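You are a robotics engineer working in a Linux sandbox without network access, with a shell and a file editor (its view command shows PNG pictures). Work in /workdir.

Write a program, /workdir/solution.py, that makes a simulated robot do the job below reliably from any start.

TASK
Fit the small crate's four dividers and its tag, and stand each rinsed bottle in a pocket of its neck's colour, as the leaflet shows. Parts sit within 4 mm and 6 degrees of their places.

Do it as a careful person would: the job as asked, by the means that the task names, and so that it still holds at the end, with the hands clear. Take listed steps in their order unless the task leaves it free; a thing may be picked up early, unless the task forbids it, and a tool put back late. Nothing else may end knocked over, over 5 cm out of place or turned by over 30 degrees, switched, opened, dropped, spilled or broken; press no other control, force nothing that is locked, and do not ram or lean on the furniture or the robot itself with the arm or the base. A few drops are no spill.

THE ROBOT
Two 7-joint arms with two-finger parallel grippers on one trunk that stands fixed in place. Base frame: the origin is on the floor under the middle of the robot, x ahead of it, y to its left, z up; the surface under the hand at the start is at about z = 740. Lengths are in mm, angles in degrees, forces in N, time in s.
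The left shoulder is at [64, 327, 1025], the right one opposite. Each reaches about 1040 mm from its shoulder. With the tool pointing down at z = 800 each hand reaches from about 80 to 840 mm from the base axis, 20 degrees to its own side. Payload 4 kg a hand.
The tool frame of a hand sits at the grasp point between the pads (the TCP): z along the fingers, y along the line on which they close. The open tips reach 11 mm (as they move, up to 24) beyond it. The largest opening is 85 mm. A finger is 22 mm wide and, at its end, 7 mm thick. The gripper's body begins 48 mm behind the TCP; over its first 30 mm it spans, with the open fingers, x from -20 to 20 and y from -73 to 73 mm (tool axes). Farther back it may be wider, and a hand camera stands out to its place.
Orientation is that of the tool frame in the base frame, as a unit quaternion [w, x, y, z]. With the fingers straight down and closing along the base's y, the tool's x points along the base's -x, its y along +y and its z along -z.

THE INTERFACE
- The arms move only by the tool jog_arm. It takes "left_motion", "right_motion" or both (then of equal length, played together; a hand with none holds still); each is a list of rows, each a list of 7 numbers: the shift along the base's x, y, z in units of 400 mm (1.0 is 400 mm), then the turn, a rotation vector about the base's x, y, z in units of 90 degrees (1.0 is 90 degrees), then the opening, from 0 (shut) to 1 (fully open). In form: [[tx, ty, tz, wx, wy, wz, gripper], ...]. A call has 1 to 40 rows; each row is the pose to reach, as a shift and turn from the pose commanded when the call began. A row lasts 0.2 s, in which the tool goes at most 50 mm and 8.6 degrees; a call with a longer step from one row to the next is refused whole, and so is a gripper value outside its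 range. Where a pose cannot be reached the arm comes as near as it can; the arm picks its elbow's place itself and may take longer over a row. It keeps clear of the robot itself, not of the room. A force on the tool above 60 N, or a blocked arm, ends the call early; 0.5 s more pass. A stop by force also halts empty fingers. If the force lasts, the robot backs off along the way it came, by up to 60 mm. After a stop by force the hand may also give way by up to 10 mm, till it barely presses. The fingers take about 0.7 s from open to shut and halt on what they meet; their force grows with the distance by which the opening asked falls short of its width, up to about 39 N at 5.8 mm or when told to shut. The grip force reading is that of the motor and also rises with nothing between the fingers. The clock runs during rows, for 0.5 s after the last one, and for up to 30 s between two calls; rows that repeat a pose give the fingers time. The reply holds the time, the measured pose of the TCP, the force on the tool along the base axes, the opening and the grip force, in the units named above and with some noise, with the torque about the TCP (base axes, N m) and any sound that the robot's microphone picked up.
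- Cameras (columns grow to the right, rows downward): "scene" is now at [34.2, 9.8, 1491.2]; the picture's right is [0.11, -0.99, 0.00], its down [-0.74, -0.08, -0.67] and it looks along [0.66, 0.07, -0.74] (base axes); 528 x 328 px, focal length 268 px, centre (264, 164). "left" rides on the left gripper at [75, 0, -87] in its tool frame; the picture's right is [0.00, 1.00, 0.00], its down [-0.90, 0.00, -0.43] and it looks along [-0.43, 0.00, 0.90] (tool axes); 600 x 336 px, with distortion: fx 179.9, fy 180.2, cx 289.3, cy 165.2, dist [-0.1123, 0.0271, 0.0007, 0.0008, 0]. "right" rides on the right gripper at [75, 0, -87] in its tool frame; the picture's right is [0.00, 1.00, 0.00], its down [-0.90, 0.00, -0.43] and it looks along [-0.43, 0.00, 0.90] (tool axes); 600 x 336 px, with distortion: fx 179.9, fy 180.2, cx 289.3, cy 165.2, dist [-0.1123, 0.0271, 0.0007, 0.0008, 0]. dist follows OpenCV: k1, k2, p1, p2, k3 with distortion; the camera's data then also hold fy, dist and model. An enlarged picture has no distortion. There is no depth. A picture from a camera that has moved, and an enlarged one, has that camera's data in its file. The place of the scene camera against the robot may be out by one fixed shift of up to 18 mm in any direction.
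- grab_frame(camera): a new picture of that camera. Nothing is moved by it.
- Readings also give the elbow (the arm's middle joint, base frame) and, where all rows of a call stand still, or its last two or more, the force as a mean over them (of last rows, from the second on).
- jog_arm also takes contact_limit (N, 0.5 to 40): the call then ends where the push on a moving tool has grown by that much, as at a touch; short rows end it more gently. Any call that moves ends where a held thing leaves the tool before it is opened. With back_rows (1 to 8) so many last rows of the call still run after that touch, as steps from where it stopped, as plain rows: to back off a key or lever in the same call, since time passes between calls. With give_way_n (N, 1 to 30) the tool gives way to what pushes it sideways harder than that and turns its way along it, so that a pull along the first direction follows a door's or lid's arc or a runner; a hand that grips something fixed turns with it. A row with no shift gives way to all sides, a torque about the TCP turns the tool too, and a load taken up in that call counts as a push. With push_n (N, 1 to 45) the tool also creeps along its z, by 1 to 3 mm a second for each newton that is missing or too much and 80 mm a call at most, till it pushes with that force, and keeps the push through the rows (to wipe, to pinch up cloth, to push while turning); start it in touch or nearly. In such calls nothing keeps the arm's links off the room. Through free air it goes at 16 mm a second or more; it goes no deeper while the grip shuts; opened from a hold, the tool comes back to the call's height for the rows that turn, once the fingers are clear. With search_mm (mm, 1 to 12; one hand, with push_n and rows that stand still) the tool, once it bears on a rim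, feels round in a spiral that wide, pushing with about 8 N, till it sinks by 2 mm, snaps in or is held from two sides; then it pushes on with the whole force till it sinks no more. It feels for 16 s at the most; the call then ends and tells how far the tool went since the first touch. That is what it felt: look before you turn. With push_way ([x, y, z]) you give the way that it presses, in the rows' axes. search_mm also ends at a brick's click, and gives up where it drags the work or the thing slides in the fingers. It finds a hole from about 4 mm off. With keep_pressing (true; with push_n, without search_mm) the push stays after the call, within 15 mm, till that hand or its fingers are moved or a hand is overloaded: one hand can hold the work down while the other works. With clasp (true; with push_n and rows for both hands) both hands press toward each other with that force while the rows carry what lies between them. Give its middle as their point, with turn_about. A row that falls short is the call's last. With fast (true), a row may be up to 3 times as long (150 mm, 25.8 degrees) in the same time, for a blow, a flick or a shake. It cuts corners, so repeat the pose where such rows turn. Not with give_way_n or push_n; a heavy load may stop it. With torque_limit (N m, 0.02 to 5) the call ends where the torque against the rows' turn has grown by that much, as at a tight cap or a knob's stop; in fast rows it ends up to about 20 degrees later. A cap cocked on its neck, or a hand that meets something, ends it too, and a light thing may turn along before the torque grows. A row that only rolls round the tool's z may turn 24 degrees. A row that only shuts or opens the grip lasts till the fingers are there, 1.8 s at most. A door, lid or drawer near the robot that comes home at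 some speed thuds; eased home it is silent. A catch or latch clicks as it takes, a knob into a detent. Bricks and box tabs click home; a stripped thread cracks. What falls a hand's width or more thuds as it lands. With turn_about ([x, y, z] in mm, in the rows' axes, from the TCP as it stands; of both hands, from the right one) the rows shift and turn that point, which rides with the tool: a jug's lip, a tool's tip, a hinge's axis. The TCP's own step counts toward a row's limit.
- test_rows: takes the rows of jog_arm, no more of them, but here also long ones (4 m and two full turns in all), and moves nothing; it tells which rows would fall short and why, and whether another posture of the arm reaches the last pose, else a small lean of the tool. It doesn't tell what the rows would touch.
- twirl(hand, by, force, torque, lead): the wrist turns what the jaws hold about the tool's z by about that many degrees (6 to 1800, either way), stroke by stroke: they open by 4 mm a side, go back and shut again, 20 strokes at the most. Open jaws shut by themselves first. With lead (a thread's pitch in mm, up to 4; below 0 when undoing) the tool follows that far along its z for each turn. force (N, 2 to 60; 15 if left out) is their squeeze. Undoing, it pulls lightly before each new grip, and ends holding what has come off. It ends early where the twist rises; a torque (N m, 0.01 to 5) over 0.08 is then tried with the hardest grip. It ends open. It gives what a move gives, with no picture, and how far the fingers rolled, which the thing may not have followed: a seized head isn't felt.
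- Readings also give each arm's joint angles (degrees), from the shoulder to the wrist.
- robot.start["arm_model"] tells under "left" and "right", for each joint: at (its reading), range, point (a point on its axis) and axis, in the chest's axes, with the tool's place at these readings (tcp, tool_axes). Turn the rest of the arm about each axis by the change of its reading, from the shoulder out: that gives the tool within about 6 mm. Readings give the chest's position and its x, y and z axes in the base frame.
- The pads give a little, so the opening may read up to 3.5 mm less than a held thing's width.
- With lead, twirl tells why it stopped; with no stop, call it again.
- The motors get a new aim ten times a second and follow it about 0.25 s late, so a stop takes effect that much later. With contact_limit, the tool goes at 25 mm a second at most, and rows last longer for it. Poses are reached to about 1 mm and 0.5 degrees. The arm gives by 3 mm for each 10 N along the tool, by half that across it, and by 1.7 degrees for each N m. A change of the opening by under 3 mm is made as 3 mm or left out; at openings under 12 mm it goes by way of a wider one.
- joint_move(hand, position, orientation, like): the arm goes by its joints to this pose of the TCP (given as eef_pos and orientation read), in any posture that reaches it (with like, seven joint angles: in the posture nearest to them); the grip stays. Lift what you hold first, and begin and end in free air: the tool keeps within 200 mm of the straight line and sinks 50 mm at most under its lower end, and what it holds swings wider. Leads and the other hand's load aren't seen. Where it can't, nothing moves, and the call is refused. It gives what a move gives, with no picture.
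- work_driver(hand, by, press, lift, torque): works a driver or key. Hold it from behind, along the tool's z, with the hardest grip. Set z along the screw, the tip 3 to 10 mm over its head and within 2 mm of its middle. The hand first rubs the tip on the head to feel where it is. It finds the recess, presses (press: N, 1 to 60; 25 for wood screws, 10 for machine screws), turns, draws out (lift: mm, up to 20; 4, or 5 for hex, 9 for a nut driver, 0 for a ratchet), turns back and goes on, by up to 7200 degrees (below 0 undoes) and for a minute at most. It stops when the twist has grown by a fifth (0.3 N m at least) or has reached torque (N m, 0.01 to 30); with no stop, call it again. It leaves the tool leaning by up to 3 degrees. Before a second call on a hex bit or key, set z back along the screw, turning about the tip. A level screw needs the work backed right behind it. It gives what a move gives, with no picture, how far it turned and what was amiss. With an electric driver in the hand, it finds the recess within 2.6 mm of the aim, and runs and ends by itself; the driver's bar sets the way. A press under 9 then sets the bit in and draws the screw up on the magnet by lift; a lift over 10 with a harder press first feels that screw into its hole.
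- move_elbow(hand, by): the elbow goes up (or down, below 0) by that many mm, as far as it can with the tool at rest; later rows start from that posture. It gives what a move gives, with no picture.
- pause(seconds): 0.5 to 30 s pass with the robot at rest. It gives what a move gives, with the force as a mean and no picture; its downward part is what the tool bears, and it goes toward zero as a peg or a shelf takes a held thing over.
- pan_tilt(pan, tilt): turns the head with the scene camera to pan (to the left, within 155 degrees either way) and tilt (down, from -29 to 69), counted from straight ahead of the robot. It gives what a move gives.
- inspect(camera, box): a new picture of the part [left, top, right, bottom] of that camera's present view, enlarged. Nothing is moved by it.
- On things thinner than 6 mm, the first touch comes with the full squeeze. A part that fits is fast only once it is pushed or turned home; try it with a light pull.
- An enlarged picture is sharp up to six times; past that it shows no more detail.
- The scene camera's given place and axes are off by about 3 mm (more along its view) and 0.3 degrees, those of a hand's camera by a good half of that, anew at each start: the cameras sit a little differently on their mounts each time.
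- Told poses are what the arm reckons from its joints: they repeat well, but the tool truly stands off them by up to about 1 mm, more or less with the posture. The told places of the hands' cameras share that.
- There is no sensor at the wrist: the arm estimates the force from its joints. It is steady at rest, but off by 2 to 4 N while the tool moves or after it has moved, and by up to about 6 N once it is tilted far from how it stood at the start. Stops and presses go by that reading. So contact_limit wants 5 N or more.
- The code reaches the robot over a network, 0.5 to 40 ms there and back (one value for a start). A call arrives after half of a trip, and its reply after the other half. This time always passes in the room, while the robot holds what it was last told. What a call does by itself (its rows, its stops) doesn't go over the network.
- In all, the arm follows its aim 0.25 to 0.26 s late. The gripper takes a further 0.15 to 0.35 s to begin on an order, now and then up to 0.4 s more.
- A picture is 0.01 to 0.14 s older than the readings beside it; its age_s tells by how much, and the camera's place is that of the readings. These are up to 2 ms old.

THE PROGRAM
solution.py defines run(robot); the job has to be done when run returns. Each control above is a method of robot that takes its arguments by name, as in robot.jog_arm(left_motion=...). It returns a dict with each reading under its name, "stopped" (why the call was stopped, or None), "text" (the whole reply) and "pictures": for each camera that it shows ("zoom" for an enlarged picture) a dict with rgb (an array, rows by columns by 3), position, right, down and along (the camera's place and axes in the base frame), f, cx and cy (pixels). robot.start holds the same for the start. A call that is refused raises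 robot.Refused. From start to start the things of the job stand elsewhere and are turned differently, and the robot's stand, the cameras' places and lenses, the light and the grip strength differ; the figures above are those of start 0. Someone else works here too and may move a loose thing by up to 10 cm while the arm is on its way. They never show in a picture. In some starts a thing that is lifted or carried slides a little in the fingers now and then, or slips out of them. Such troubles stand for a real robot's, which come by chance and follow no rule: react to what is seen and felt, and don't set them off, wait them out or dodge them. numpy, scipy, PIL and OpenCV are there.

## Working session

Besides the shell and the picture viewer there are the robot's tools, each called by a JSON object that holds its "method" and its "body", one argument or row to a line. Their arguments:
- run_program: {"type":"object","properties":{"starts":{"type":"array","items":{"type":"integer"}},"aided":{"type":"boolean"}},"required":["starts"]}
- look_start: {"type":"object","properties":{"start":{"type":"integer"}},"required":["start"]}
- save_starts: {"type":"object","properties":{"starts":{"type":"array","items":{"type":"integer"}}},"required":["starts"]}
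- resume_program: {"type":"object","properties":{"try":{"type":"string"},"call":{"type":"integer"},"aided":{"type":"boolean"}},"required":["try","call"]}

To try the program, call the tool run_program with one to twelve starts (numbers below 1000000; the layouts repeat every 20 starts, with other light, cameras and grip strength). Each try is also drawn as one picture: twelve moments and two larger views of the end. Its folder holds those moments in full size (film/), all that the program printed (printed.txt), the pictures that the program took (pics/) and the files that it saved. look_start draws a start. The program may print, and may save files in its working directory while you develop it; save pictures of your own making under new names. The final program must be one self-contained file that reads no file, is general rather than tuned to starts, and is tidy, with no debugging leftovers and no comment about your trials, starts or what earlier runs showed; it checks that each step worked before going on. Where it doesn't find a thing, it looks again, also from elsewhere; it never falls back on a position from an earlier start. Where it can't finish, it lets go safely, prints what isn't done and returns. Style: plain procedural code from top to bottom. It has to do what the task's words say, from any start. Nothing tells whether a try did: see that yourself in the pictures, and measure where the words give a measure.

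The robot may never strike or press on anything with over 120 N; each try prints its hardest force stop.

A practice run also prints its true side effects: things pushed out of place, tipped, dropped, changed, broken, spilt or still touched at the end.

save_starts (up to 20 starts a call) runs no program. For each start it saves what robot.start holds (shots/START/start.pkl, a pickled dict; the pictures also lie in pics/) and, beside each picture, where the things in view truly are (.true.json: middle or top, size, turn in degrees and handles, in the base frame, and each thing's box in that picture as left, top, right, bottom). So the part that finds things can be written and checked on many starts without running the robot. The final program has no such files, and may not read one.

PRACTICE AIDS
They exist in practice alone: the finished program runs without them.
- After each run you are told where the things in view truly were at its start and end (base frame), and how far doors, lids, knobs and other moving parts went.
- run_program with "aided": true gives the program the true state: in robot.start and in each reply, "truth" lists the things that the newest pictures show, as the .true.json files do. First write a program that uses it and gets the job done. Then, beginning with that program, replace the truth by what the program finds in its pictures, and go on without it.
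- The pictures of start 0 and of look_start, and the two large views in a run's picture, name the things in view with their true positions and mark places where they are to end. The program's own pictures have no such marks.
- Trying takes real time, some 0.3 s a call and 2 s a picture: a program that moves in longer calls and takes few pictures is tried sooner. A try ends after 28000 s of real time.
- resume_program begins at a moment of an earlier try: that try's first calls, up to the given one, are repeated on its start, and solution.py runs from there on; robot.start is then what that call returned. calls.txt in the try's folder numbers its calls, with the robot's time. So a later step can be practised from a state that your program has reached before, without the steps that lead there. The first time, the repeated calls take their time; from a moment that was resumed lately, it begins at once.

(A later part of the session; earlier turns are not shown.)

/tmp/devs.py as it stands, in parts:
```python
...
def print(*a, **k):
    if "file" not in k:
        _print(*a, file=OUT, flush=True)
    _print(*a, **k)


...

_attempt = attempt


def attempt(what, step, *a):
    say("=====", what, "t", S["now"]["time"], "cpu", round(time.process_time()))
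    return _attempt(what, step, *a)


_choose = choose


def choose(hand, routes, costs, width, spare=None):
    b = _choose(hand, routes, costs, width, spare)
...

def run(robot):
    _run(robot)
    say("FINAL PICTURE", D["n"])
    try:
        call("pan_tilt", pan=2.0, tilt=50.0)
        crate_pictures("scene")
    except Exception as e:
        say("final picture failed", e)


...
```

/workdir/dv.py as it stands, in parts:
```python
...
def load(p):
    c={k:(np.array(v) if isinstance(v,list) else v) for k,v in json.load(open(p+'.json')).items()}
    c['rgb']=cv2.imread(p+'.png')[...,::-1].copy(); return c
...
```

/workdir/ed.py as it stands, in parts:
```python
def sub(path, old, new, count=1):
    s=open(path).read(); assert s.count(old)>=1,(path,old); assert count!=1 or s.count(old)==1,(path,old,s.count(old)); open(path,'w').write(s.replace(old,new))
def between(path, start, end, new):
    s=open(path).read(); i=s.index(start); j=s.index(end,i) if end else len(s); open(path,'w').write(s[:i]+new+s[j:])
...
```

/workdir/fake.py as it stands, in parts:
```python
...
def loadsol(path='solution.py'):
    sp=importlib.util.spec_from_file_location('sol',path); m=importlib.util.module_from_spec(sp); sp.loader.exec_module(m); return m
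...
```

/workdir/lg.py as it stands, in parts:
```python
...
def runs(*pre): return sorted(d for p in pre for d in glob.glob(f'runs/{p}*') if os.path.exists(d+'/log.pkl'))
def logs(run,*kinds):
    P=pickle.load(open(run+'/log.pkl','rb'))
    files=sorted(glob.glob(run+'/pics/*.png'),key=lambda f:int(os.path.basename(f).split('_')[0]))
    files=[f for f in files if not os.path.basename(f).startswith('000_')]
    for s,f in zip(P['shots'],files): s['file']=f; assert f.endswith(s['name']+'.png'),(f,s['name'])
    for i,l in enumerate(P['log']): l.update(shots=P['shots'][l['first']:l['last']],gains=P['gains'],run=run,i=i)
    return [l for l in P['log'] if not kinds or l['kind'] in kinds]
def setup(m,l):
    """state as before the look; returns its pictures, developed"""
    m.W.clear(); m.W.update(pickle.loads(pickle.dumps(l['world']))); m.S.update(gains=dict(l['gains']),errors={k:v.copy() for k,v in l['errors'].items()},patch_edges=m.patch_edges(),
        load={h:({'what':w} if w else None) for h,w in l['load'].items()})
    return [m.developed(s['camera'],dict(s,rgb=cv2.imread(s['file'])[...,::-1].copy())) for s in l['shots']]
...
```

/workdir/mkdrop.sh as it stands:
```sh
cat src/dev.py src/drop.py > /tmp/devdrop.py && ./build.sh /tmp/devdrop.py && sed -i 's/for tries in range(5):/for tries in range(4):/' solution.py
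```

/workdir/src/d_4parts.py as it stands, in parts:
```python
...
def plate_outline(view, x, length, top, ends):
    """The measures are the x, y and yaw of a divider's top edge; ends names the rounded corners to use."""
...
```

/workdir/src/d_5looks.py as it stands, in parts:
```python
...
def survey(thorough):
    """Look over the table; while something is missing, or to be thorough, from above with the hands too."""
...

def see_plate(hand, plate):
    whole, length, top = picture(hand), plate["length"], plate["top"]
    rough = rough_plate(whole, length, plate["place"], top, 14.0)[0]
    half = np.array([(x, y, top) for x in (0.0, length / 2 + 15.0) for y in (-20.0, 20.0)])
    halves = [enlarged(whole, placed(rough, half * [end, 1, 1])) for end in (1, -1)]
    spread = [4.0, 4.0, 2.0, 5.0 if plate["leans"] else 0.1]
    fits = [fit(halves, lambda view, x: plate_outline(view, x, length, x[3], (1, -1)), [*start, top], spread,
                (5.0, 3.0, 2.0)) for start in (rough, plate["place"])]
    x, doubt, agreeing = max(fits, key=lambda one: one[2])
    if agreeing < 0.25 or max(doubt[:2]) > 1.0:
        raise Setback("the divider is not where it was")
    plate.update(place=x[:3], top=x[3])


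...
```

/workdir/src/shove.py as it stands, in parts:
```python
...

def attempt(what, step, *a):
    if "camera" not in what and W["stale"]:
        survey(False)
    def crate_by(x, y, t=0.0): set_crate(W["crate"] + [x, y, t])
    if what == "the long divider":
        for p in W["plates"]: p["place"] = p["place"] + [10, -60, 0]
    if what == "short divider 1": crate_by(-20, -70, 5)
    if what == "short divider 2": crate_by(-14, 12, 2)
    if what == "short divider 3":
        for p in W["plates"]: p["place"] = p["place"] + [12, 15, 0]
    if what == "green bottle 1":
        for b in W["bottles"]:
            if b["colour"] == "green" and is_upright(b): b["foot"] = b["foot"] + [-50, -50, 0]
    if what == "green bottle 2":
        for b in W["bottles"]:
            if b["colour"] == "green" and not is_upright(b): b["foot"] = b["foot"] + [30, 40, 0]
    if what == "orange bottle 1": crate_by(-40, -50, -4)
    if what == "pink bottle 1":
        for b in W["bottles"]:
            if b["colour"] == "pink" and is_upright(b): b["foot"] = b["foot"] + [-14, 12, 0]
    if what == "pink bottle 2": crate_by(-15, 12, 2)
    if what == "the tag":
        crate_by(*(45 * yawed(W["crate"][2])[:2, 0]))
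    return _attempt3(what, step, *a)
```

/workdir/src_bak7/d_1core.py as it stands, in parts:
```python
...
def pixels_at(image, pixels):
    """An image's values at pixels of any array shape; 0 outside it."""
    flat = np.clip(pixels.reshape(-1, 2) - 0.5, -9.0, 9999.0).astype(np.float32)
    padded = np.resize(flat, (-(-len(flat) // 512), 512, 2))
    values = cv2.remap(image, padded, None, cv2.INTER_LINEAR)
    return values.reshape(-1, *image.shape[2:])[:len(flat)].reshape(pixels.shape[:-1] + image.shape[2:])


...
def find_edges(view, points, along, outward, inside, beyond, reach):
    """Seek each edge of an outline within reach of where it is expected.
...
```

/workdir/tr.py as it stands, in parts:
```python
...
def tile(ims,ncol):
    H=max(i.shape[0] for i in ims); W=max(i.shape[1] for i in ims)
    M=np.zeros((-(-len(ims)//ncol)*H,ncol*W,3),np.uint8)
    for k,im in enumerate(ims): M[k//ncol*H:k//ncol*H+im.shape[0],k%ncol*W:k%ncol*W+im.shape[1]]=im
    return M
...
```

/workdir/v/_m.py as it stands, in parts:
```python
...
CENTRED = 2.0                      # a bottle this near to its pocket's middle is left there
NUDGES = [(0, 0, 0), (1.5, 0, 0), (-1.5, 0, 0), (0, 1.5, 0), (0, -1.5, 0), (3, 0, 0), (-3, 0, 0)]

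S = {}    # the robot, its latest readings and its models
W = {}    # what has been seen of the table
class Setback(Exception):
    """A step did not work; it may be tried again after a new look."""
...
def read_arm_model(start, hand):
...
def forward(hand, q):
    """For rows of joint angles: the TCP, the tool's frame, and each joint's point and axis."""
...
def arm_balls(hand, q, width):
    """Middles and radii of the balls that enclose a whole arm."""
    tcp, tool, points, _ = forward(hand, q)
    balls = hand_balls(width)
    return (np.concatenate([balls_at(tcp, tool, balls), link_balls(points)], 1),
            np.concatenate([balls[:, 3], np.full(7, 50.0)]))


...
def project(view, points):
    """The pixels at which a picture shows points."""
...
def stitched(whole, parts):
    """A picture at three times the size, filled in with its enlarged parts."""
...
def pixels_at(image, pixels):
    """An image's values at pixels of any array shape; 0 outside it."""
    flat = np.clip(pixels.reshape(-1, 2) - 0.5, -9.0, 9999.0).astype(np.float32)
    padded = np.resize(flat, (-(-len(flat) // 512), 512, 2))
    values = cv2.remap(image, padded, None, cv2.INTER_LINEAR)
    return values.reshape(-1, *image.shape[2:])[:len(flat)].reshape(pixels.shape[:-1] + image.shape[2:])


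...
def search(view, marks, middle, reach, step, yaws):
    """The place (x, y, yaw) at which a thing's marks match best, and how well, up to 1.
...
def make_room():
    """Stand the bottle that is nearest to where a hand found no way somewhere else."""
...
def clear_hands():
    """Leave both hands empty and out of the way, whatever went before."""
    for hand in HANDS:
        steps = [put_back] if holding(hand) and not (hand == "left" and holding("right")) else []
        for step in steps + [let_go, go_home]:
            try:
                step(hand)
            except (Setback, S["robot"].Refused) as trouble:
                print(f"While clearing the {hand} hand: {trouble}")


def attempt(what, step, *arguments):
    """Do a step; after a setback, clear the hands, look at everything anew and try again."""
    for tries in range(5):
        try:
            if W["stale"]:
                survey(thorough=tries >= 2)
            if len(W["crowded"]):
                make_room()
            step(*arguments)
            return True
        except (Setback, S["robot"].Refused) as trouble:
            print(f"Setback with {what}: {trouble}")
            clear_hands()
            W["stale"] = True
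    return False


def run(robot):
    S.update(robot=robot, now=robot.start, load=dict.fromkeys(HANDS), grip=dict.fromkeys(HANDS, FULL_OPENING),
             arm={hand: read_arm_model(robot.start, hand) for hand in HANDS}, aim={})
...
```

```bash
cd /workdir; python3 - <<'E'
from ed import *
D1,D2,D3,D4,D5='src/d_1core.py','src/d_2things.py','src/d_3bottles.py','src/d_4parts.py','src/d_5looks.py'
sub(D1,"(-(-len(flat) // 512), 512, 2)","(len(flat) // 512 + 1, 512, 2)")
sub(D5,'''def see_plate(hand, plate):
''','''def see_plate(hand, plate):
    """Measure a divider's top edge. Both its ends must show, unless the table was looked over anew for this try."""
''')
sub(D5,'''    if agreeing < 0.25 or max(doubt[:2]) > 1.0:
        raise Setback("the divider is not where it was")
''','''    ends = [find_edges(*plate_outline(view, x, length, x[3], (end,)), 1.5)[3][-1] for view, end in zip(halves, (1, -1))]
    if agreeing < 0.25 or max(doubt[:2]) > 1.0 or not (all(ends) or W["setbacks"]):
        raise Setback("the divider is not where it was")
''')
between(E,"def attempt(","def run(robot)",'''def attempt(what, step, *arguments):
    """Do a step; whatever goes wrong, clear the hands, look at everything anew and try again."""
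    for setbacks in range(TRIES):
        W["setbacks"] = setbacks
        try:
            if W["stale"]:
                survey(thorough=setbacks >= 2)
            if len(W["crowded"]):
                make_room()
            step(*arguments)
            return True
        except Exception as trouble:
            print(f"Setback with {what}: {trouble}")
            clear_hands()
            W["stale"] = True
    return False


''')
sub(E,'''            except (Setback, S["robot"].Refused) as trouble:
                print(f"While''','''            except Exception as trouble:
                print(f"While''')
sub(A,'''NUDGES = [''','''TRIES = 5                          # at each step
NUDGES = [''')
sub(D,'''_attempt = attempt
''','''_attempt = attempt
_clear = clear_hands


def clear_hands():
    import sys, traceback
    e = sys.exc_info()[1]
    if e is not None and not isinstance(e, Setback): print("UNEXPECTED", traceback.format_exc()[-900:])
    _clear()


''')
E
sed -i 's/s\/for tries in range(5):\/for tries in range(4):\//s\/^TRIES = 5\/TRIES = 4\//' mkdrop.sh; cat mkdrop.sh; cat src/dev.py src/shove.py > /tmp/devs.py; ./build.sh /tmp/devs.py; awk 'length>120{print FILENAME":"FNR": "length": "$0}' src/[a-e]_*.py
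```

```text
cat src/dev.py src/drop.py > /tmp/devdrop.py && ./build.sh /tmp/devdrop.py && sed -i 's/^TRIES = 5/TRIES = 4/' solution.py
```

{"method": "run_program", "body": {
  "starts": [125,182,188],
  "aided": true
}}

```text
start 125: the program ran to its end; ended at 994 s after 727 calls; force stops 0; side effects: none; picture: runs/020_start125/film.png
truly, at the start (base frame, mm): small crate middle [520.0, 119.0, 800.0], turned -100.0 degrees; long divider middle [378.0, 125.0, 803.0], turned -90.0 degrees; short divider middle [344.0, 205.0, 803.0], turned -90.0 degrees; short divider middle [344.0, 45.0, 803.0], turned -90.0 degrees; short divider middle [310.0, 205.0, 803.0], turned -90.0 degrees; crate tag middle [310.0, 45.0, 785.0], turned -90.0 degrees; green-necked bottle middle [454.0, -220.0, 772.0], turned 94.0 degrees; green-necked bottle middle [678.0, 265.0, 854.0], turned -84.0 degrees; orange-necked bottle middle [465.0, -372.0, 772.0], turned -86.0 degrees; orange-necked bottle middle [352.0, 365.0, 854.0], turned -14.0 degrees; pink-necked bottle middle [456.0, -144.0, 772.0], turned 94.0 degrees; pink-necked bottle middle [450.0, 383.0, 854.0], turned 6.0 degrees; purple-necked bottle middle [468.0, -295.0, 772.0], turned 94.0 degrees; purple-necked bottle middle [556.0, 507.0, 854.0], turned 142.0 degrees; divider rack middle [344.0, 125.0, 753.0], turned -90.0 degrees; small tub middle [461.0, -258.0, 775.0], turned -86.0 degrees
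truly, at the end (base frame, mm): small crate middle [520.0, 119.0, 800.0], turned -100.0 degrees; long divider middle [521.0, 123.0, 801.0], turned -100.0 degrees; short divider middle [521.0, 124.0, 801.0], turned -10.0 degrees; short divider middle [533.0, 191.0, 801.0], turned 170.0 degrees; short divider middle [508.0, 56.0, 801.0], turned -10.0 degrees; crate tag middle [494.0, -21.0, 852.0], turned -11.0 degrees; green-necked bottle middle [505.0, 231.0, 860.0], turned -12.0 degrees; green-necked bottle middle [574.0, 220.0, 860.0], turned -85.0 degrees; orange-necked bottle middle [494.0, 164.0, 860.0], turned 167.0 degrees; orange-necked bottle middle [560.0, 150.0, 860.0], turned -100.0 degrees; pink-necked bottle middle [482.0, 96.0, 860.0], turned 156.0 degrees; pink-necked bottle middle [549.0, 82.0, 860.0], turned -80.0 degrees; purple-necked bottle middle [468.0, 29.0, 860.0], turned 118.0 degrees; purple-necked bottle middle [537.0, 15.0, 860.0], turned -12.0 degrees
truly, parts that move: marble slides from 0 (shut) to 53 (open) mm: -0 at the start, -0 to -0 on the way, -0 at the end
Setback with the long divider: the divider is not where it was
Setback with short divider 1: the crate has been moved
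Setback with short divider 3: the divider is not where it was
Setback with green bottle 1: the green bottle is not where it was
Setback with green bottle 2: the green bottle is not where it was
Setback with orange bottle 1: the crate has been moved
Setback with purple bottle 2: stopped (left hand): the arm was blocked (upper arm on something outside); the commanded pose is now the measured one
Setback with the tag: the crate has been moved
The dividers, the bottles and the tag are in the crate.

start 182: the program ran to its end; ended at 1003 s after 716 calls; force stops 0; side effects: none; picture: runs/020_start182/film.png
truly, at the start (base frame, mm): small crate middle [595.0, 151.0, 800.0], turned -92.0 degrees; long divider middle [430.0, 95.0, 803.0], turned -101.0 degrees; short divider middle [412.0, 180.0, 803.0], turned -101.0 degrees; short divider middle [381.0, 23.0, 803.0], turned -101.0 degrees; short divider middle [378.0, 186.0, 803.0], turned -101.0 degrees; crate tag middle [347.0, 29.0, 785.0], turned -101.0 degrees; green-necked bottle middle [564.0, -252.0, 772.0], turned 87.0 degrees; green-necked bottle middle [424.0, 366.0, 854.0], turned 123.0 degrees; orange-necked bottle middle [558.0, -403.0, 772.0], turned -93.0 degrees; orange-necked bottle middle [590.0, 477.0, 854.0], turned -168.0 degrees; pink-necked bottle middle [576.0, -176.0, 772.0], turned 87.0 degrees; pink-necked bottle middle [553.0, 354.0, 854.0], turned -106.0 degrees; purple-necked bottle middle [569.0, -328.0, 772.0], turned 87.0 degrees; purple-necked bottle middle [459.0, 470.0, 854.0], turned -68.0 degrees; small tub middle [567.0, -290.0, 775.0], turned -93.0 degrees; divider rack middle [396.0, 101.0, 753.0], turned -101.0 degrees
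truly, at the end (base frame, mm): small crate middle [595.0, 151.0, 800.0], turned -92.0 degrees; long divider middle [594.0, 155.0, 801.0], turned -92.0 degrees; short divider middle [592.0, 87.0, 801.0], turned 178.0 degrees; short divider middle [597.0, 225.0, 801.0], turned 178.0 degrees; short divider middle [595.0, 156.0, 801.0], turned -2.0 degrees; crate tag middle [590.0, 10.0, 852.0], turned 178.0 degrees; green-necked bottle middle [562.0, 261.0, 860.0], turned -8.0 degrees; green-necked bottle middle [634.0, 258.0, 860.0], turned 109.0 degrees; orange-necked bottle middle [561.0, 192.0, 860.0], turned 98.0 degrees; orange-necked bottle middle [631.0, 188.0, 860.0], turned 82.0 degrees; pink-necked bottle middle [558.0, 123.0, 860.0], turned 162.0 degrees; pink-necked bottle middle [626.0, 119.0, 860.0], turned -154.0 degrees; purple-necked bottle middle [555.0, 53.0, 860.0], turned 126.0 degrees; purple-necked bottle middle [627.0, 49.0, 860.0], turned -160.0 degrees
truly, parts that move: marble slides from 0 (shut) to 53 (open) mm: -0 at the start, -0 to -0 on the way, -0 at the end
Setback with the long divider: the divider is not where it was
Setback with short divider 1: the crate has been moved
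Setback with green bottle 1: the green bottle is not where it was
Setback with green bottle 2: the green bottle is not where it was
Setback with orange bottle 1: the crate has been moved
Setback with the tag: the crate has been moved
The dividers, the bottles and the tag are in the crate.

start 188: the program ran to its end; ended at 982 s after 706 calls; force stops 0; side effects: none; picture: runs/020_start188/film.png
truly, at the start (base frame, mm): small crate middle [604.0, 35.0, 800.0], turned -91.0 degrees; long divider middle [443.0, 55.0, 803.0], turned -102.0 degrees; short divider middle [427.0, 141.0, 803.0], turned -102.0 degrees; short divider middle [394.0, -16.0, 803.0], turned -102.0 degrees; short divider middle [393.0, 148.0, 803.0], turned -102.0 degrees; crate tag middle [360.0, -9.0, 785.0], turned -102.0 degrees; green-necked bottle middle [529.0, -292.0, 772.0], turned 92.0 degrees; green-necked bottle middle [691.0, 246.0, 854.0], turned -134.0 degrees; orange-necked bottle middle [535.0, -444.0, 772.0], turned -88.0 degrees; orange-necked bottle middle [383.0, 401.0, 854.0], turned 123.0 degrees; pink-necked bottle middle [535.0, -216.0, 772.0], turned 92.0 degrees; pink-necked bottle middle [725.0, 361.0, 854.0], turned -79.0 degrees; purple-necked bottle middle [540.0, -368.0, 772.0], turned 92.0 degrees; purple-necked bottle middle [494.0, 354.0, 854.0], turned 140.0 degrees; small tub middle [535.0, -330.0, 775.0], turned -88.0 degrees; divider rack middle [410.0, 62.0, 753.0], turned -102.0 degrees
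truly, at the end (base frame, mm): small crate middle [604.0, 35.0, 800.0], turned -91.0 degrees; long divider middle [604.0, 39.0, 801.0], turned -91.0 degrees; short divider middle [604.0, 40.0, 801.0], turned 179.0 degrees; short divider middle [606.0, 108.0, 801.0], turned -1.0 degrees; short divider middle [603.0, -29.0, 801.0], turned 179.0 degrees; crate tag middle [601.0, -108.0, 852.0], turned 179.0 degrees; green-necked bottle middle [572.0, 142.0, 860.0], turned -20.0 degrees; green-necked bottle middle [641.0, 142.0, 860.0], turned -144.0 degrees; orange-necked bottle middle [570.0, 73.0, 860.0], turned 86.0 degrees; orange-necked bottle middle [640.0, 72.0, 860.0], turned 14.0 degrees; pink-necked bottle middle [568.0, 5.0, 860.0], turned 175.0 degrees; pink-necked bottle middle [639.0, 3.0, 860.0], turned -162.0 degrees; purple-necked bottle middle [567.0, -63.0, 860.0], turned 142.0 degrees; purple-necked bottle middle [638.0, -65.0, 860.0], turned 79.0 degrees
truly, parts that move: marble slides from 0 (shut) to 53 (open) mm: -0 at the start, -0 to -0 on the way, -0 at the end
Setback with the long divider: the divider is not where it was
Setback with short divider 1: the crate has been moved
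Setback with green bottle 1: the green bottle is not where it was
Setback with green bottle 2: the green bottle is not where it was
Setback with orange bottle 1: the crate has been moved
Setback with the tag: the crate has been moved
The dividers, the bottles and the tag are in the crate.
```

```bash
cd /workdir; grep -n -B32 -A12 "^Setback with purple" runs/020_start125/log.txt | cut -c1-210; grep -l "blocked" runs/*/printed.txt runs/*/log.txt
```

```text
410-  #554 t=748.9 jog l p=[556.4, 506.7, 991.0] F=[-2.9, 0.7, 1.3] M=[0.19, -0.31, -0.16] o=55.6 q=[11, 24, 14, 102, 44, 48, -98]  
411-  #555 t=750.8 jog l p=[556.1, 506.9, 955.0] F=[-1.8, -2.3, 1.0] M=[0.66, -0.15, 0.12] o=55.6 q=[12, 27, 15, 105, 47, 43, -102] lim 
412-  #556 t=752.9 jog l p=[556.1, 506.9, 954.8] F=[-3.6, -1.6, 1.3] M=[0.55, -0.29, -0.17] o=35.6 q=[12, 27, 15, 105, 47, 43, -103]  
413-  #557 t=754.6 jog l p=[556.1, 507.0, 1095.4] F=[-2.7, -0.6, -4.9] M=[0.38, -0.17, -0.18] o=35.6 q=[10, 17, 12, 90, 38, 62, -84]  
414-  #558 t=758.8 jog l p=[340.1, 140.2, 1094.4] F=[-2.8, -0.2, -6.1] M=[0.21, -0.49, 0.09] o=35.6 q=[47, -22, 0, 127, 22, 39, -34]  
415-  #559 t=761.0 jog l p=[420.0, 19.7, 1095.0] F=[-2.0, -0.5, -4.0] M=[0.17, 0.02, 0.03] o=35.6 q=[110, -8, 74, 113, -13, 33, 32]  
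416-  #560 t=763.0 jog l p=[537.0, 14.5, 1094.6] F=[-3.1, 0.0, -3.7] M=[0.22, -0.19, 0.35] o=35.6 q=[153, -38, 109, 83, 5, 55, 51]  
417-HELD purple-necked bottle [538.0, 12.0, 994.0] -11.0 3 [-62.6  -0.3  79.3] call 562
418-HELD marble [537.0, 13.0, 1030.0] None None [-40.3   0.5  51. ] call 562
419-CRATE left the purple bottle [ 0.4  0.8 -0.1] 0.04 0.06 0.61 0.61 SCENE
420-  #567 t=773.3 jog l p=[537.7, 14.6, 961.3] F=[-1.3, 0.6, -2.9] M=[0.06, 0.01, 0.05] o=35.6 q=[155, -46, 116, 97, 10, 36, 54] lim stopped in row 22 (left hand): the force on the tool changed by as much as w
421-  #568 t=774.8 jog l p=[537.8, 14.6, 961.3] F=[-2.1, 0.7, 0.6] M=[0.06, -0.06, 0.24] o=56.4 q=[155, -47, 116, 97, 11, 37, 54]  
422-  #569 t=776.3 jog l p=[537.5, 15.6, 1032.1] F=[-2.8, 1.7, -0.6] M=[-0.25, -0.26, 0.16] o=56.4 q=[153, -42, 111, 90, 8, 46, 52]  
423-  #570 t=777.7 jog l p=[525.8, 77.8, 1031.6] F=[-2.1, -2.8, -0.8] M=[0.37, -0.1, 0.15] o=56.4 q=[142, -42, 106, 95, 7, 49, 58]  
424-INSIDE purple-necked bottle [538.0, 10.0, 860.0] -12.0 0  call 572
425-NEW marble [549.0, 82.0, 896.0] None None  call 572
426-CRATE left None [ 0.8  0.4 -0.1] 0.32 0.32 
427-BOTTLE left purple [538.2   9.1 746.1] [ 0.2 -0.9  0.1] 0.81 MISS 5.8
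428-  #577 t=781.7 jog l p=[542.0, 17.2, 1031.1] F=[-3.8, -0.2, -2.7] M=[-0.27, -0.39, 0.23] o=56.4 q=[153, -42, 112, 90, 8, 46, 52]  
429-  #578 t=783.0 jog l p=[540.0, 12.7, 996.0] F=[-0.9, 0.2, 0.1] M=[0.09, -0.13, -0.08] o=56.4 q=[154, -44, 113, 94, 10, 41, 53]  
430-  #579 t=785.0 jog l p=[537.5, 9.4, 960.4] F=[-2.9, 1.5, -0.7] M=[0.08, -0.24, 0.29] o=56.4 q=[156, -46, 116, 97, 11, 36, 54] lim 
431-  #580 t=786.8 jog l p=[537.7, 9.4, 960.5] F=[-2.3, 1.3, -1.1] M=[0.09, -0.19, 0.24] o=35.6 q=[156, -47, 116, 97, 11, 36, 54]  
432-  #581 t=788.0 jog l p=[538.2, 9.4, 966.2] F=[-2.9, -0.6, -4.8] M=[0.01, -0.32, 0.21] o=35.6 q=[156, -46, 116, 96, 10, 37, 54]  
433-  #582 t=789.1 jog l p=[536.3, 15.1, 966.8] F=[-0.9, -1.9, -5.0] M=[0.25, -0.02, -0.08] o=35.6 q=[155, -46, 115, 97, 10, 37, 54]  
434-  #583 t=790.7 jog l p=[536.6, 14.5, 960.4] F=[-2.4, -0.8, -3.3] M=[0.35, -0.35, 0.13] o=35.6 q=[155, -47, 116, 97, 11, 36, 54] lim stopped in row 4 (left hand): the force on the tool changed by as much as 
435-  #584 t=792.0 jog l p=[536.6, 14.5, 960.5] F=[-3.1, 0.1, -0.6] M=[0.1, -0.43, 0.08] o=56.4 q=[155, -47, 116, 97, 11, 36, 54]  
436-  #585 t=793.5 jog l p=[536.5, 15.3, 1031.2] F=[-1.5, -0.1, -1.4] M=[-0.04, -0.21, 0.04] o=56.4 q=[153, -42, 111, 91, 9, 46, 52]  
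437-  #586 t=794.8 jog l p=[524.7, 77.6, 1032.3] F=[-1.8, -1.2, -0.8] M=[0.06, -0.25, 0.07] o=56.4 q=[142, -42, 106, 95, 7, 48, 58]  
438-CRATE left None [ 0.9  0.1 -0.1] 0.30 0.30 
439-BOTTLE left purple [536.8  14.  746.1] [-0.2 -1.   0.1] 0.69 MISS 0.6
440-===== purple bottle 2 t 797.1 cpu 58
441-  #593 t=799.1 joi l p=[523.1, 77.7, 1035.6] F=[-1.7, 0.5, -0.4] M=[0.03, -0.08, 0.06] o=56.4 q=[142, -40, 108, 95, 5, 48, 60]  stopped (left hand): the arm was blocked (upper arm on something outside); the
442:Setback with purple bottle 2: stopped (left hand): the arm was blocked (upper arm on something outside); the commanded pose is now the measured one
443-  #594 t=801.4 joi l p=[511.8, 156.7, 1198.0] F=[-1.8, -0.4, -0.2] M=[0.26, -0.13, -0.07] o=56.4 q=[106, -13, 81, 90, 3, 59, 45]  
444-  #595 t=806.8 joi l p=[419.8, 328.6, 1301.3] F=[-1.8, -1.3, -0.7] M=[0.22, -0.22, -0.04] o=56.4 q=[0, -8, 0, 72, 0, 90, 0]  
445-SURVEY crate [ 520.7  122.5 -100.1] [ 0.9  0.1 -0.1] plates 0 tag [311.   44.5 -90. ] scene [4.  0.2 9.3] bottles 8 puL[ 1.7 -0.1 -1. ]
446-CHOOSE right 72 -> 5 cost 2.6 prior 0.0 [ 9.3 15.5  6.2 89.1 -1.7 75.5  1.7]
447-  #608 t=813.7 jog r p=[419.3, -328.9, 1301.1] F=[-0.7, -0.7, 0.5] M=[0.09, -0.01, 0.09] o=68.3 q=[-3, -8, -2, 72, -1, 90, 1]  
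448-  #609 t=815.6 joi r p=[475.8, -294.5, 1041.9] F=[0.1, -0.1, 0.6] M=[-0.02, -0.03, 0.0] o=68.3 q=[10, 16, 7, 89, -2, 76, 2]  
449-  #610 t=817.1 jog r p=[475.0, -294.5, 920.4] F=[-0.3, -0.5, 1.4] M=[0.05, -0.08, 0.15] o=68.3 q=[9, 22, 6, 103, -2, 54, 2]  
450-BOTTLE right purple [ 355.5 -304.9  770.2] [ 1.2 -1.  -1.8] 0.74 
451-  #614 t=819.8 jog r p=[454.8, -297.1, 843.9] F=[0.4, -0.1, 1.1] M=[0.03, 0.18, 0.06] o=68.3 q=[8, 28, 5, 113, -4, 40, 3]  
452-  #615 t=821.2 jog r p=[455.3, -297.2, 810.0] F=[0.5, -0.4, 1.3] M=[0.09, 0.08, 0.08] o=68.3 q=[8, 32, 4, 114, -4, 34, 4]  
453-  #616 t=823.1 jog r p=[454.6, -296.9, 774.4] F=[1.1, -0.8, 1.9] M=[0.15, 0.16, 0.13] o=68.3 q=[8, 37, 4, 116, -5, 28, 4] lim 
454-  #617 t=825.0 jog r p=[454.5, -296.8, 774.6] F=[0.2, -0.9, 2.3] M=[0.22, 0.13, 0.15] o=58.3 q=[7, 36, 4, 116, -5, 28, 4]  
runs/003_start0/printed.txt
runs/006_start7/printed.txt
runs/020_start125/printed.txt
runs/020_start125/log.txt
```

```bash
cd /workdir; export OMP_NUM_THREADS=1; ls shots | head -30; cat > t_wall.py <<'E'
from lg import *
import re,sys
m=loadsol()
st=pickle.load(open(sorted(glob.glob('shots/*/start.pkl'))[0],'rb'))
m.S['arm']={h:m.read_arm_model(st,h) for h in m.HANDS}
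for run in runs(*sys.argv[1:]):
    L=logs(run); lb=L[-1]['world']['left_bound']
    rows=[(int(re.search(r'#(\d+)',l).group(1)),eval(l.split('q=')[1].split(']')[0]+']')) for l in open(run+'/log.txt') if re.search(r'#\d+ t=\S+ \w+ l ',l)]
    q=np.array([r[1] for r in rows],float)
    pts,rad=m.arm_balls('left',q,56.)
    link=pts[:,-7:,1].max(1); hand=(pts[:,:-7,1]+rad[:-7]).max(1)
    k=link.argmax()
    print(run,int(run.split('start')[1])%20,'bound',round(lb),'link y',round(link[k]),'gap',round(lb-link[k]-50),'call',rows[k][0],rows[k][1],'hand gap',round(lb-hand.max()))
E
python3 t_wall.py 014 015 020; grep -i -h "blocked" runs/003_start0/printed.txt runs/006_start7/printed.txt | cut -c1-250; grep -n "CHOOSE" runs/020_start125/log.txt | cut -c1-120 | tail -8
```

```text
0
1
10
11
12
13
14
15
16
17
18
19
2
3
4
5
6
7
8
9
runs/014_start121 1 bound 495 link y 400 gap 45 call 191 [-22, 24, -54, 118, 26, 50, 47] hand gap 11
runs/014_start123 3 bound 584 link y 454 gap 80 call 944 [-26, 40, -25, 70, 23, 48, -15] hand gap 13
runs/014_start124 4 bound 508 link y 398 gap 60 call 1 [-26, 20, -46, 89, 15, 77, 158] hand gap 11
runs/014_start126 6 bound 469 link y 432 gap -13 call 295 [-36, 23, -80, 106, 40, 48, -36] hand gap 0
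runs/014_start127 7 bound 450 link y 355 gap 45 call 362 [-5, 32, -5, 80, 3, 68, -27] hand gap -3
runs/014_start128 8 bound 450 link y 360 gap 40 call 252 [38, -6, 13, 116, 43, 73, -103] hand gap 15
runs/014_start129 9 bound 540 link y 376 gap 115 call 97 [-8, 42, -44, 90, 32, 62, 46] hand gap 137
runs/014_start130 10 bound 450 link y 367 gap 33 call 148 [-5, 60, -25, 48, -3, 68, 77] hand gap 47
runs/014_start131 11 bound 473 link y 342 gap 81 call 262 [3, -17, -19, 98, 6, 70, -23] hand gap 69
runs/014_start132 12 bound 450 link y 377 gap 23 call 467 [-8, 42, -58, 72, 30, 57, 13] hand gap 35
runs/014_start133 13 bound 537 link y 452 gap 34 call 174 [-32, 32, -53, 112, 32, 52, 53] hand gap 9
runs/014_start134 14 bound 450 link y 371 gap 29 call 284 [-10, 29, -28, 81, -1, 50, 33] hand gap 21
runs/015_start140 0 bound 579 link y 430 gap 99 call 191 [-18, 47, -21, 62, 26, 34, -16] hand gap 5
runs/015_start142 2 bound 517 link y 400 gap 66 call 121 [-27, 20, -59, 98, 18, 72, 65] hand gap 12
runs/015_start143 3 bound 595 link y 471 gap 74 call 440 [-23, 55, -63, 61, 40, 75, 29] hand gap 14
runs/015_start145 5 bound 545 link y 403 gap 92 call 112 [-13, 45, -51, 90, 38, 64, 143] hand gap 12
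runs/015_start149 9 bound 548 link y 448 gap 50 call 280 [-26, 38, -32, 67, -5, 66, 64] hand gap 11
runs/015_start150 10 bound 450 link y 380 gap 20 call 277 [-12, 30, -40, 80, 29, 50, -21] hand gap 14
runs/015_start151 11 bound 474 link y 370 gap 54 call 282 [-10, 28, -21, 81, -6, 50, 37] hand gap -1
runs/015_start155 15 bound 537 link y 407 gap 80 call 126 [-12, 52, -67, 85, 48, 75, 123] hand gap 12
runs/015_start156 16 bound 502 link y 435 gap 17 call 603 [-17, 48, -24, 35, 7, 102, 102] hand gap 10
runs/015_start157 17 bound 472 link y 430 gap -8 call 361 [-22, 37, -48, 84, -12, 51, 72] hand gap 13
runs/015_start158 18 bound 522 link y 444 gap 28 call 365 [-23, 24, -10, 86, -24, 64, 81] hand gap 8
runs/015_start159 19 bound 562 link y 415 gap 97 call 409 [-22, 12, -4, 120, 1, 22, -1] hand gap 8
runs/020_start125 5 bound 549 link y 490 gap 10 call 570 [142, -42, 106, 95, 7, 49, 58] hand gap 9
runs/020_start182 2 bound 525 link y 436 gap 39 call 372 [39, -23, 26, 126, 31, 39, -33] hand gap 0
runs/020_start188 8 bound 450 link y 363 gap 37 call 385 [43, -6, 17, 117, 44, 74, -103] hand gap 15
STOPPED stopped in row 4 (left hand): the arm was blocked (upper arm on something outside); the commanded pose is now the measured one
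JM left t 13.1 stopped (left hand): the arm was blocked; the commanded pose is now the measured one cmd [ 450.  -30. 1100.] got [403.6, -133.0, 1069.2] F [-1.0, 2.7, -1.0] q [-16.1, 54.6, -72.6, 99.5, -28.7, 30.4, 88.4] el [384.1, 434.1, 1272.8]
446:CHOOSE right 72 -> 5 cost 2.6 prior 0.0 [ 9.3 15.5  6.2 89.1 -1.7 75.5  1.7]
458:CHOOSE left 84 -> 5 cost 13.5 prior 5.9 [ 59.1  30.9  -2.3  50.   15.1  96.6 -79. ]
485:CHOOSE left 12 -> 3 cost 61.0 prior 2.5 [ 34.4  17.5 -10.1  87.6  -4.   82.4 -43.4]
486:CHOOSE right 12 -> 3 cost 23.8 prior 2.5 [ 47.   25.8  -4.1  74.8  -6.   85.8 -50.1]
487:CHOOSE right 12 -> 3 cost 23.8 prior 2.5 [ 47.   25.8  -4.1  74.8  -6.   85.8 -50.1]
510:CHOOSE left 12 -> 3 cost 29.2 prior 2.5 [ 34.6  17.6 -10.   87.4  -4.   82.4 -43.6]
511:CHOOSE right 12 -> 3 cost 23.7 prior 2.5 [ 46.8  25.6  -4.2  75.1  -5.9  85.7 -50. ]
512:CHOOSE right 12 -> 3 cost 23.7 prior 2.5 [ 46.8  25.6  -4.2  75.1  -5.9  85.7 -50. ]
```

```bash
cd /workdir; export OMP_NUM_THREADS=1; grep -B14 -A6 "#295 " runs/014_start126/log.txt | cut -c1-170; echo; grep -B14 -A6 "#361 " runs/015_start157/log.txt | cut -c1-170; echo;  grep -B12 -A1 "#554 " runs/020_start125/log.txt | cut -c1-170; python3 - <<'E'
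from lg import *
m=loadsol()
st=pickle.load(open('shots/5/start.pkl','rb'))
m.S['arm']={h:m.read_arm_model(st,h) for h in m.HANDS}
print(m.forward('left',np.array([142,-42,106,95,7,49,58.]))[2][0])
E
ls runs/020_start125/film
```

```text
HELD orange-necked bottle [581.0, 98.0, 994.0] -20.0 1 [-44.2   0.1  90.8] call 282
HELD marble [580.0, 98.0, 1030.0] None None [-28.7   0.5  58.3] call 283
CRATE left the orange bottle [0.1 0.4 0.2] 0.61 0.61 
  #284 t=383.1 jog l p=[579.5, 99.1, 1094.4] F=[0.1, -0.6, -3.2] M=[0.14, 0.05, 0.08] o=36.0 q=[-19, 32, -72, 83, 44, 63, -32]  
  #285 t=391.1 jog l p=[579.8, 97.9, 961.2] F=[0.3, -1.0, -3.5] M=[0.15, -0.04, 0.04] o=36.0 q=[-14, 37, -61, 99, 57, 44, -46] lim stopped in row 22 (left hand): the forc
  #286 t=392.6 jog l p=[580.0, 99.0, 961.3] F=[0.5, -1.4, -0.1] M=[0.27, 0.09, 0.02] o=56.4 q=[-15, 38, -62, 99, 56, 45, -45]  
  #287 t=394.1 jog l p=[579.9, 98.8, 1031.7] F=[0.1, -0.3, -0.2] M=[0.11, 0.01, -0.11] o=56.4 q=[-17, 34, -67, 91, 48, 54, -37]  
  #288 t=395.7 jog l p=[490.0, 137.5, 1030.2] F=[1.3, -2.4, 1.6] M=[0.31, 0.29, 0.14] o=56.4 q=[-35, 23, -79, 108, 42, 46, -37]  
INSIDE orange-necked bottle [580.0, 97.0, 860.0] -20.0 0  call 290
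NEW marble [580.0, 97.0, 896.0] None None  call 290
NEW marble [507.0, 164.0, 896.0] None None  call 291
CRATE left None [0.1 0.4 0.1] 0.75 0.75 
BOTTLE left orange [580.2  97.6 746.2] [0.2 0.6 0.2] 0.85 MISS 1.3
===== orange bottle 2 t 397.8 cpu 21
  #295 t=399.1 jog l p=[490.1, 137.4, 1040.8] F=[-0.4, -1.4, -2.0] M=[0.02, -0.13, 0.04] o=56.4 q=[-36, 23, -80, 106, 40, 48, -36]  
  #296 t=403.4 joi l p=[419.6, 329.2, 1301.4] F=[0.0, -1.4, -0.3] M=[0.32, -0.12, 0.08] o=56.4 q=[-1, -8, -1, 72, 0, 90, 0]  
CHOOSE right 72 -> 2 cost 15.1 prior 0.0 [-49.4  40.  -83.   84.3  45.3  93.8 145.3]
  #297 t=405.6 jog r p=[419.8, -328.6, 1301.5] F=[0.5, 1.1, -1.0] M=[-0.23, -0.04, -0.19] o=67.9 q=[-1, -8, -1, 72, 0, 90, 0]  
  #298 t=413.6 joi r p=[487.7, -407.0, 1047.9] F=[-0.6, 2.4, -0.5] M=[-0.29, -0.18, -0.07] o=67.9 q=[-49, 39, -82, 84, 44, 93, 146]  
  #299 t=415.1 jog r p=[487.9, -406.3, 920.3] F=[-1.2, 0.0, -0.8] M=[0.06, -0.22, -0.02] o=67.9 q=[-48, 47, -75, 99, 53, 77, 136]  
NEW centring cup [514.0, -583.0, 768.0] -90.0 0  call 301

  #343 t=494.0 jog l p=[589.3, 6.3, 963.6] F=[-1.2, 0.6, 0.8] M=[0.04, -0.14, 0.16] o=56.5 q=[-11, 44, -44, 85, -9, 40, 68]  
  #344 t=495.5 jog l p=[588.9, 6.5, 1033.4] F=[-2.0, -0.5, 1.6] M=[0.09, -0.3, 0.06] o=56.5 q=[-10, 39, -45, 78, -10, 50, 64]  
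  #345 t=496.8 jog l p=[578.0, 76.6, 1030.9] F=[-1.4, 0.4, 1.4] M=[0.09, -0.11, 0.13] o=56.5 q=[-21, 37, -48, 83, -12, 52, 72]  
CRATE left None - 0.49 0.49 
BOTTLE left pink [585.2   6.3 746.1] - 0.81 MISS 3.5
  #352 t=500.6 jog l p=[584.5, 6.4, 1030.6] F=[-1.3, 0.3, 1.7] M=[0.02, -0.18, 0.23] o=56.5 q=[-10, 39, -45, 79, -10, 50, 64]  
  #353 t=501.9 jog l p=[585.0, 6.5, 996.6] F=[-0.4, -0.3, 1.1] M=[0.12, 0.03, 0.0] o=56.5 q=[-11, 41, -45, 82, -10, 45, 66]  
  #354 t=503.9 jog l p=[585.2, 6.8, 960.2] F=[-1.3, -0.5, 2.1] M=[0.2, -0.14, 0.12] o=56.5 q=[-11, 44, -45, 85, -9, 40, 68] lim 
  #355 t=505.9 jog l p=[585.2, 6.9, 960.8] F=[-1.3, -0.3, 2.4] M=[0.16, -0.18, 0.14] o=35.5 q=[-11, 44, -45, 85, -9, 40, 68]  
  #356 t=507.0 jog l p=[585.4, 6.1, 965.1] F=[-1.0, -0.1, -4.0] M=[-0.06, -0.21, 0.02] o=35.5 q=[-11, 44, -45, 85, -9, 41, 68]  
  #357 t=508.1 jog l p=[589.2, 6.8, 968.8] F=[-1.0, -0.8, -3.9] M=[-0.03, -0.29, 0.14] o=35.5 q=[-11, 44, -44, 84, -9, 42, 68]  
  #358 t=510.0 jog l p=[588.4, 7.2, 961.1] F=[-1.4, -0.4, -1.3] M=[0.09, -0.34, 0.21] o=35.5 q=[-10, 44, -44, 84, -8, 41, 68] lim stopped in row 5 (left hand): the force 
  #359 t=511.3 jog l p=[588.4, 7.2, 961.2] F=[-1.5, -0.3, 1.1] M=[0.1, -0.3, 0.2] o=56.0 q=[-10, 44, -44, 84, -8, 41, 68]  
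  #360 t=512.9 jog l p=[587.8, 7.3, 1031.5] F=[-1.8, -0.2, 1.2] M=[0.1, -0.19, 0.13] o=56.0 q=[-10, 39, -44, 78, -9, 50, 64]  
  #361 t=514.3 jog l p=[577.2, 77.8, 1031.1] F=[-0.8, 0.8, 0.8] M=[0.0, -0.2, 0.16] o=56.0 q=[-22, 37, -48, 84, -12, 51, 72]  
CRATE left None - 0.49 0.49 
BOTTLE left pink [588.2   8.1 746.3] - 0.77 MISS 1.3
===== pink bottle 2 t 516.5 cpu 24
  #368 t=517.8 jog l p=[577.7, 77.5, 1039.8] F=[-2.1, 0.1, -0.6] M=[-0.07, -0.2, 0.33] o=56.0 q=[-22, 36, -48, 83, -12, 52, 71]  
CHOOSE right 72 -> 5 cost 7.4 prior 0.0 [ -9.2  15.4 -22.7  90.   -0.7  73.8 -16.3]
  #369 t=520.3 jog r p=[420.2, -328.7, 1300.4] F=[-1.1, 0.7, 2.2] M=[-0.07, -0.08, -0.01] o=68.5 q=[-1, -8, 0, 72, 0, 90, 0]  

CRATE left None [ 0.4  0.8 -0.1] 0.56 0.56 
BOTTLE left pink [481.7  95.8 746.2] [-0.3 -0.2  0.2] 0.77 MISS 0.8
  #544 t=727.8 jog r p=[414.2, -204.0, 1077.6] F=[-2.2, -1.3, -1.0] M=[0.15, -0.36, -0.31] o=85.3 q=[-58, 80, -85, 96, -12, 73, 96]  
  #545 t=733.3 joi r p=[419.5, -329.2, 1300.9] F=[0.1, 0.8, -0.3] M=[-0.02, 0.06, 0.1] o=85.3 q=[-3, -8, -2, 72, -1, 90, 1]  
===== purple bottle 1 t 733.3 cpu 55
  #546 t=734.5 jog l p=[489.5, 84.0, 1042.3] F=[-0.6, -1.1, -1.2] M=[0.26, -0.12, -0.07] o=55.6 q=[18, 18, -11, 88, -3, 62, 28]  
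CHOOSE left 196 -> 127 cost 41.8 prior 18.3 [ 19.6  18.2  11.8 100.2  41.8  60.3 -99.1]
  #547 t=738.0 joi l p=[418.9, 328.6, 1301.5] F=[-1.8, -0.5, -0.8] M=[0.28, -0.25, 0.05] o=55.6 q=[0, -8, 0, 72, 0, 90, 0]  
  #548 t=743.7 joi l p=[530.3, 439.4, 1038.8] F=[-1.0, -0.1, 1.2] M=[0.12, 0.04, -0.09] o=55.6 q=[18, 18, 10, 100, 42, 61, -100]  
  #549 t=744.8 jog l p=[531.3, 439.6, 1025.3] F=[-1.6, 0.1, 2.2] M=[0.24, -0.09, -0.03] o=55.6 q=[19, 19, 11, 102, 43, 59, -102]  
BOTTLE left purple [556.1 506.8 740.1] [ 0.1 -0.2  0.1] 0.81 
  #553 t=747.5 jog l p=[555.8, 507.3, 1024.7] F=[-1.4, 0.4, 0.2] M=[0.26, -0.09, -0.15] o=55.6 q=[10, 21, 13, 98, 42, 53, -93]  
  #554 t=748.9 jog l p=[556.4, 506.7, 991.0] F=[-2.9, 0.7, 1.3] M=[0.19, -0.31, -0.16] o=55.6 q=[11, 24, 14, 102, 44, 48, -98]  
  #555 t=750.8 jog l p=[556.1, 506.9, 955.0] F=[-1.8, -2.3, 1.0] M=[0.66, -0.15, 0.12] o=55.6 q=[12, 27, 15, 105, 47, 43, -102] lim 
[[  60.    330.    896.6 ]
 [  63.26  325.79 1025.  ]
 [ 178.15  407.38 1181.37]
 [ 286.52  489.85 1341.79]
 [ 430.82  347.05 1294.14]
 [ 505.42  276.46 1267.89]
 [ 514.63  168.85 1139.86]]
00_0s.png
01_45s.png
02_82s.png
03_136s.png
04_200s.png
05_300s.png
06_452s.png
07_554s.png
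08_684s.png
09_807s.png
10_910s.png
11_994s.png
```

```bash
cd /workdir; export OMP_NUM_THREADS=1; cat > t_wall2.py <<'E'
from lg import *
m=loadsol()
by={}
for run in runs('014','015','020','013'):
    by.setdefault(int(run.split('start')[1])%20,run)
print(sorted(by))
ims=[]
for n,run in sorted(by.items()):
    L=logs(run,'survey'); l=L[min(1,len(L)-1)]
    V=setup(m,l); v=m.stitched(V[0],V[1:10])
    x,y=np.mgrid[1000:150:-2.5,750:250:-2.5]
    im=m.pixels_at(v['rgb'],m.project(v,np.stack([x,y,0*x+740],-1)))
    im=(np.clip(im[...,::-1]*1.2,0,1)*255).astype(np.uint8).copy()
    lb=logs(run)[-1]['world']['left_bound']
    for yy in (400,500,600,700): cv2.line(im,(int((750-yy)/2.5),330),(int((750-yy)/2.5),340),(0,0,0),1)
    cv2.line(im,(int((750-lb)/2.5),0),(int((750-lb)/2.5),340),(0,0,255),1)
    cv2.putText(im,f'{n} {lb:.0f}',(5,15),0,.5,(255,0,0),1)
    ims.append(im)
cv2.imwrite('v/wall.png',tile(ims,7))
E
python3 t_wall2.py
```

```text
[0, 1, 2, 3, 4, 5, 6, 7, 8, 9, 10, 11, 12, 13, 14, 15, 16, 17, 18, 19]
```

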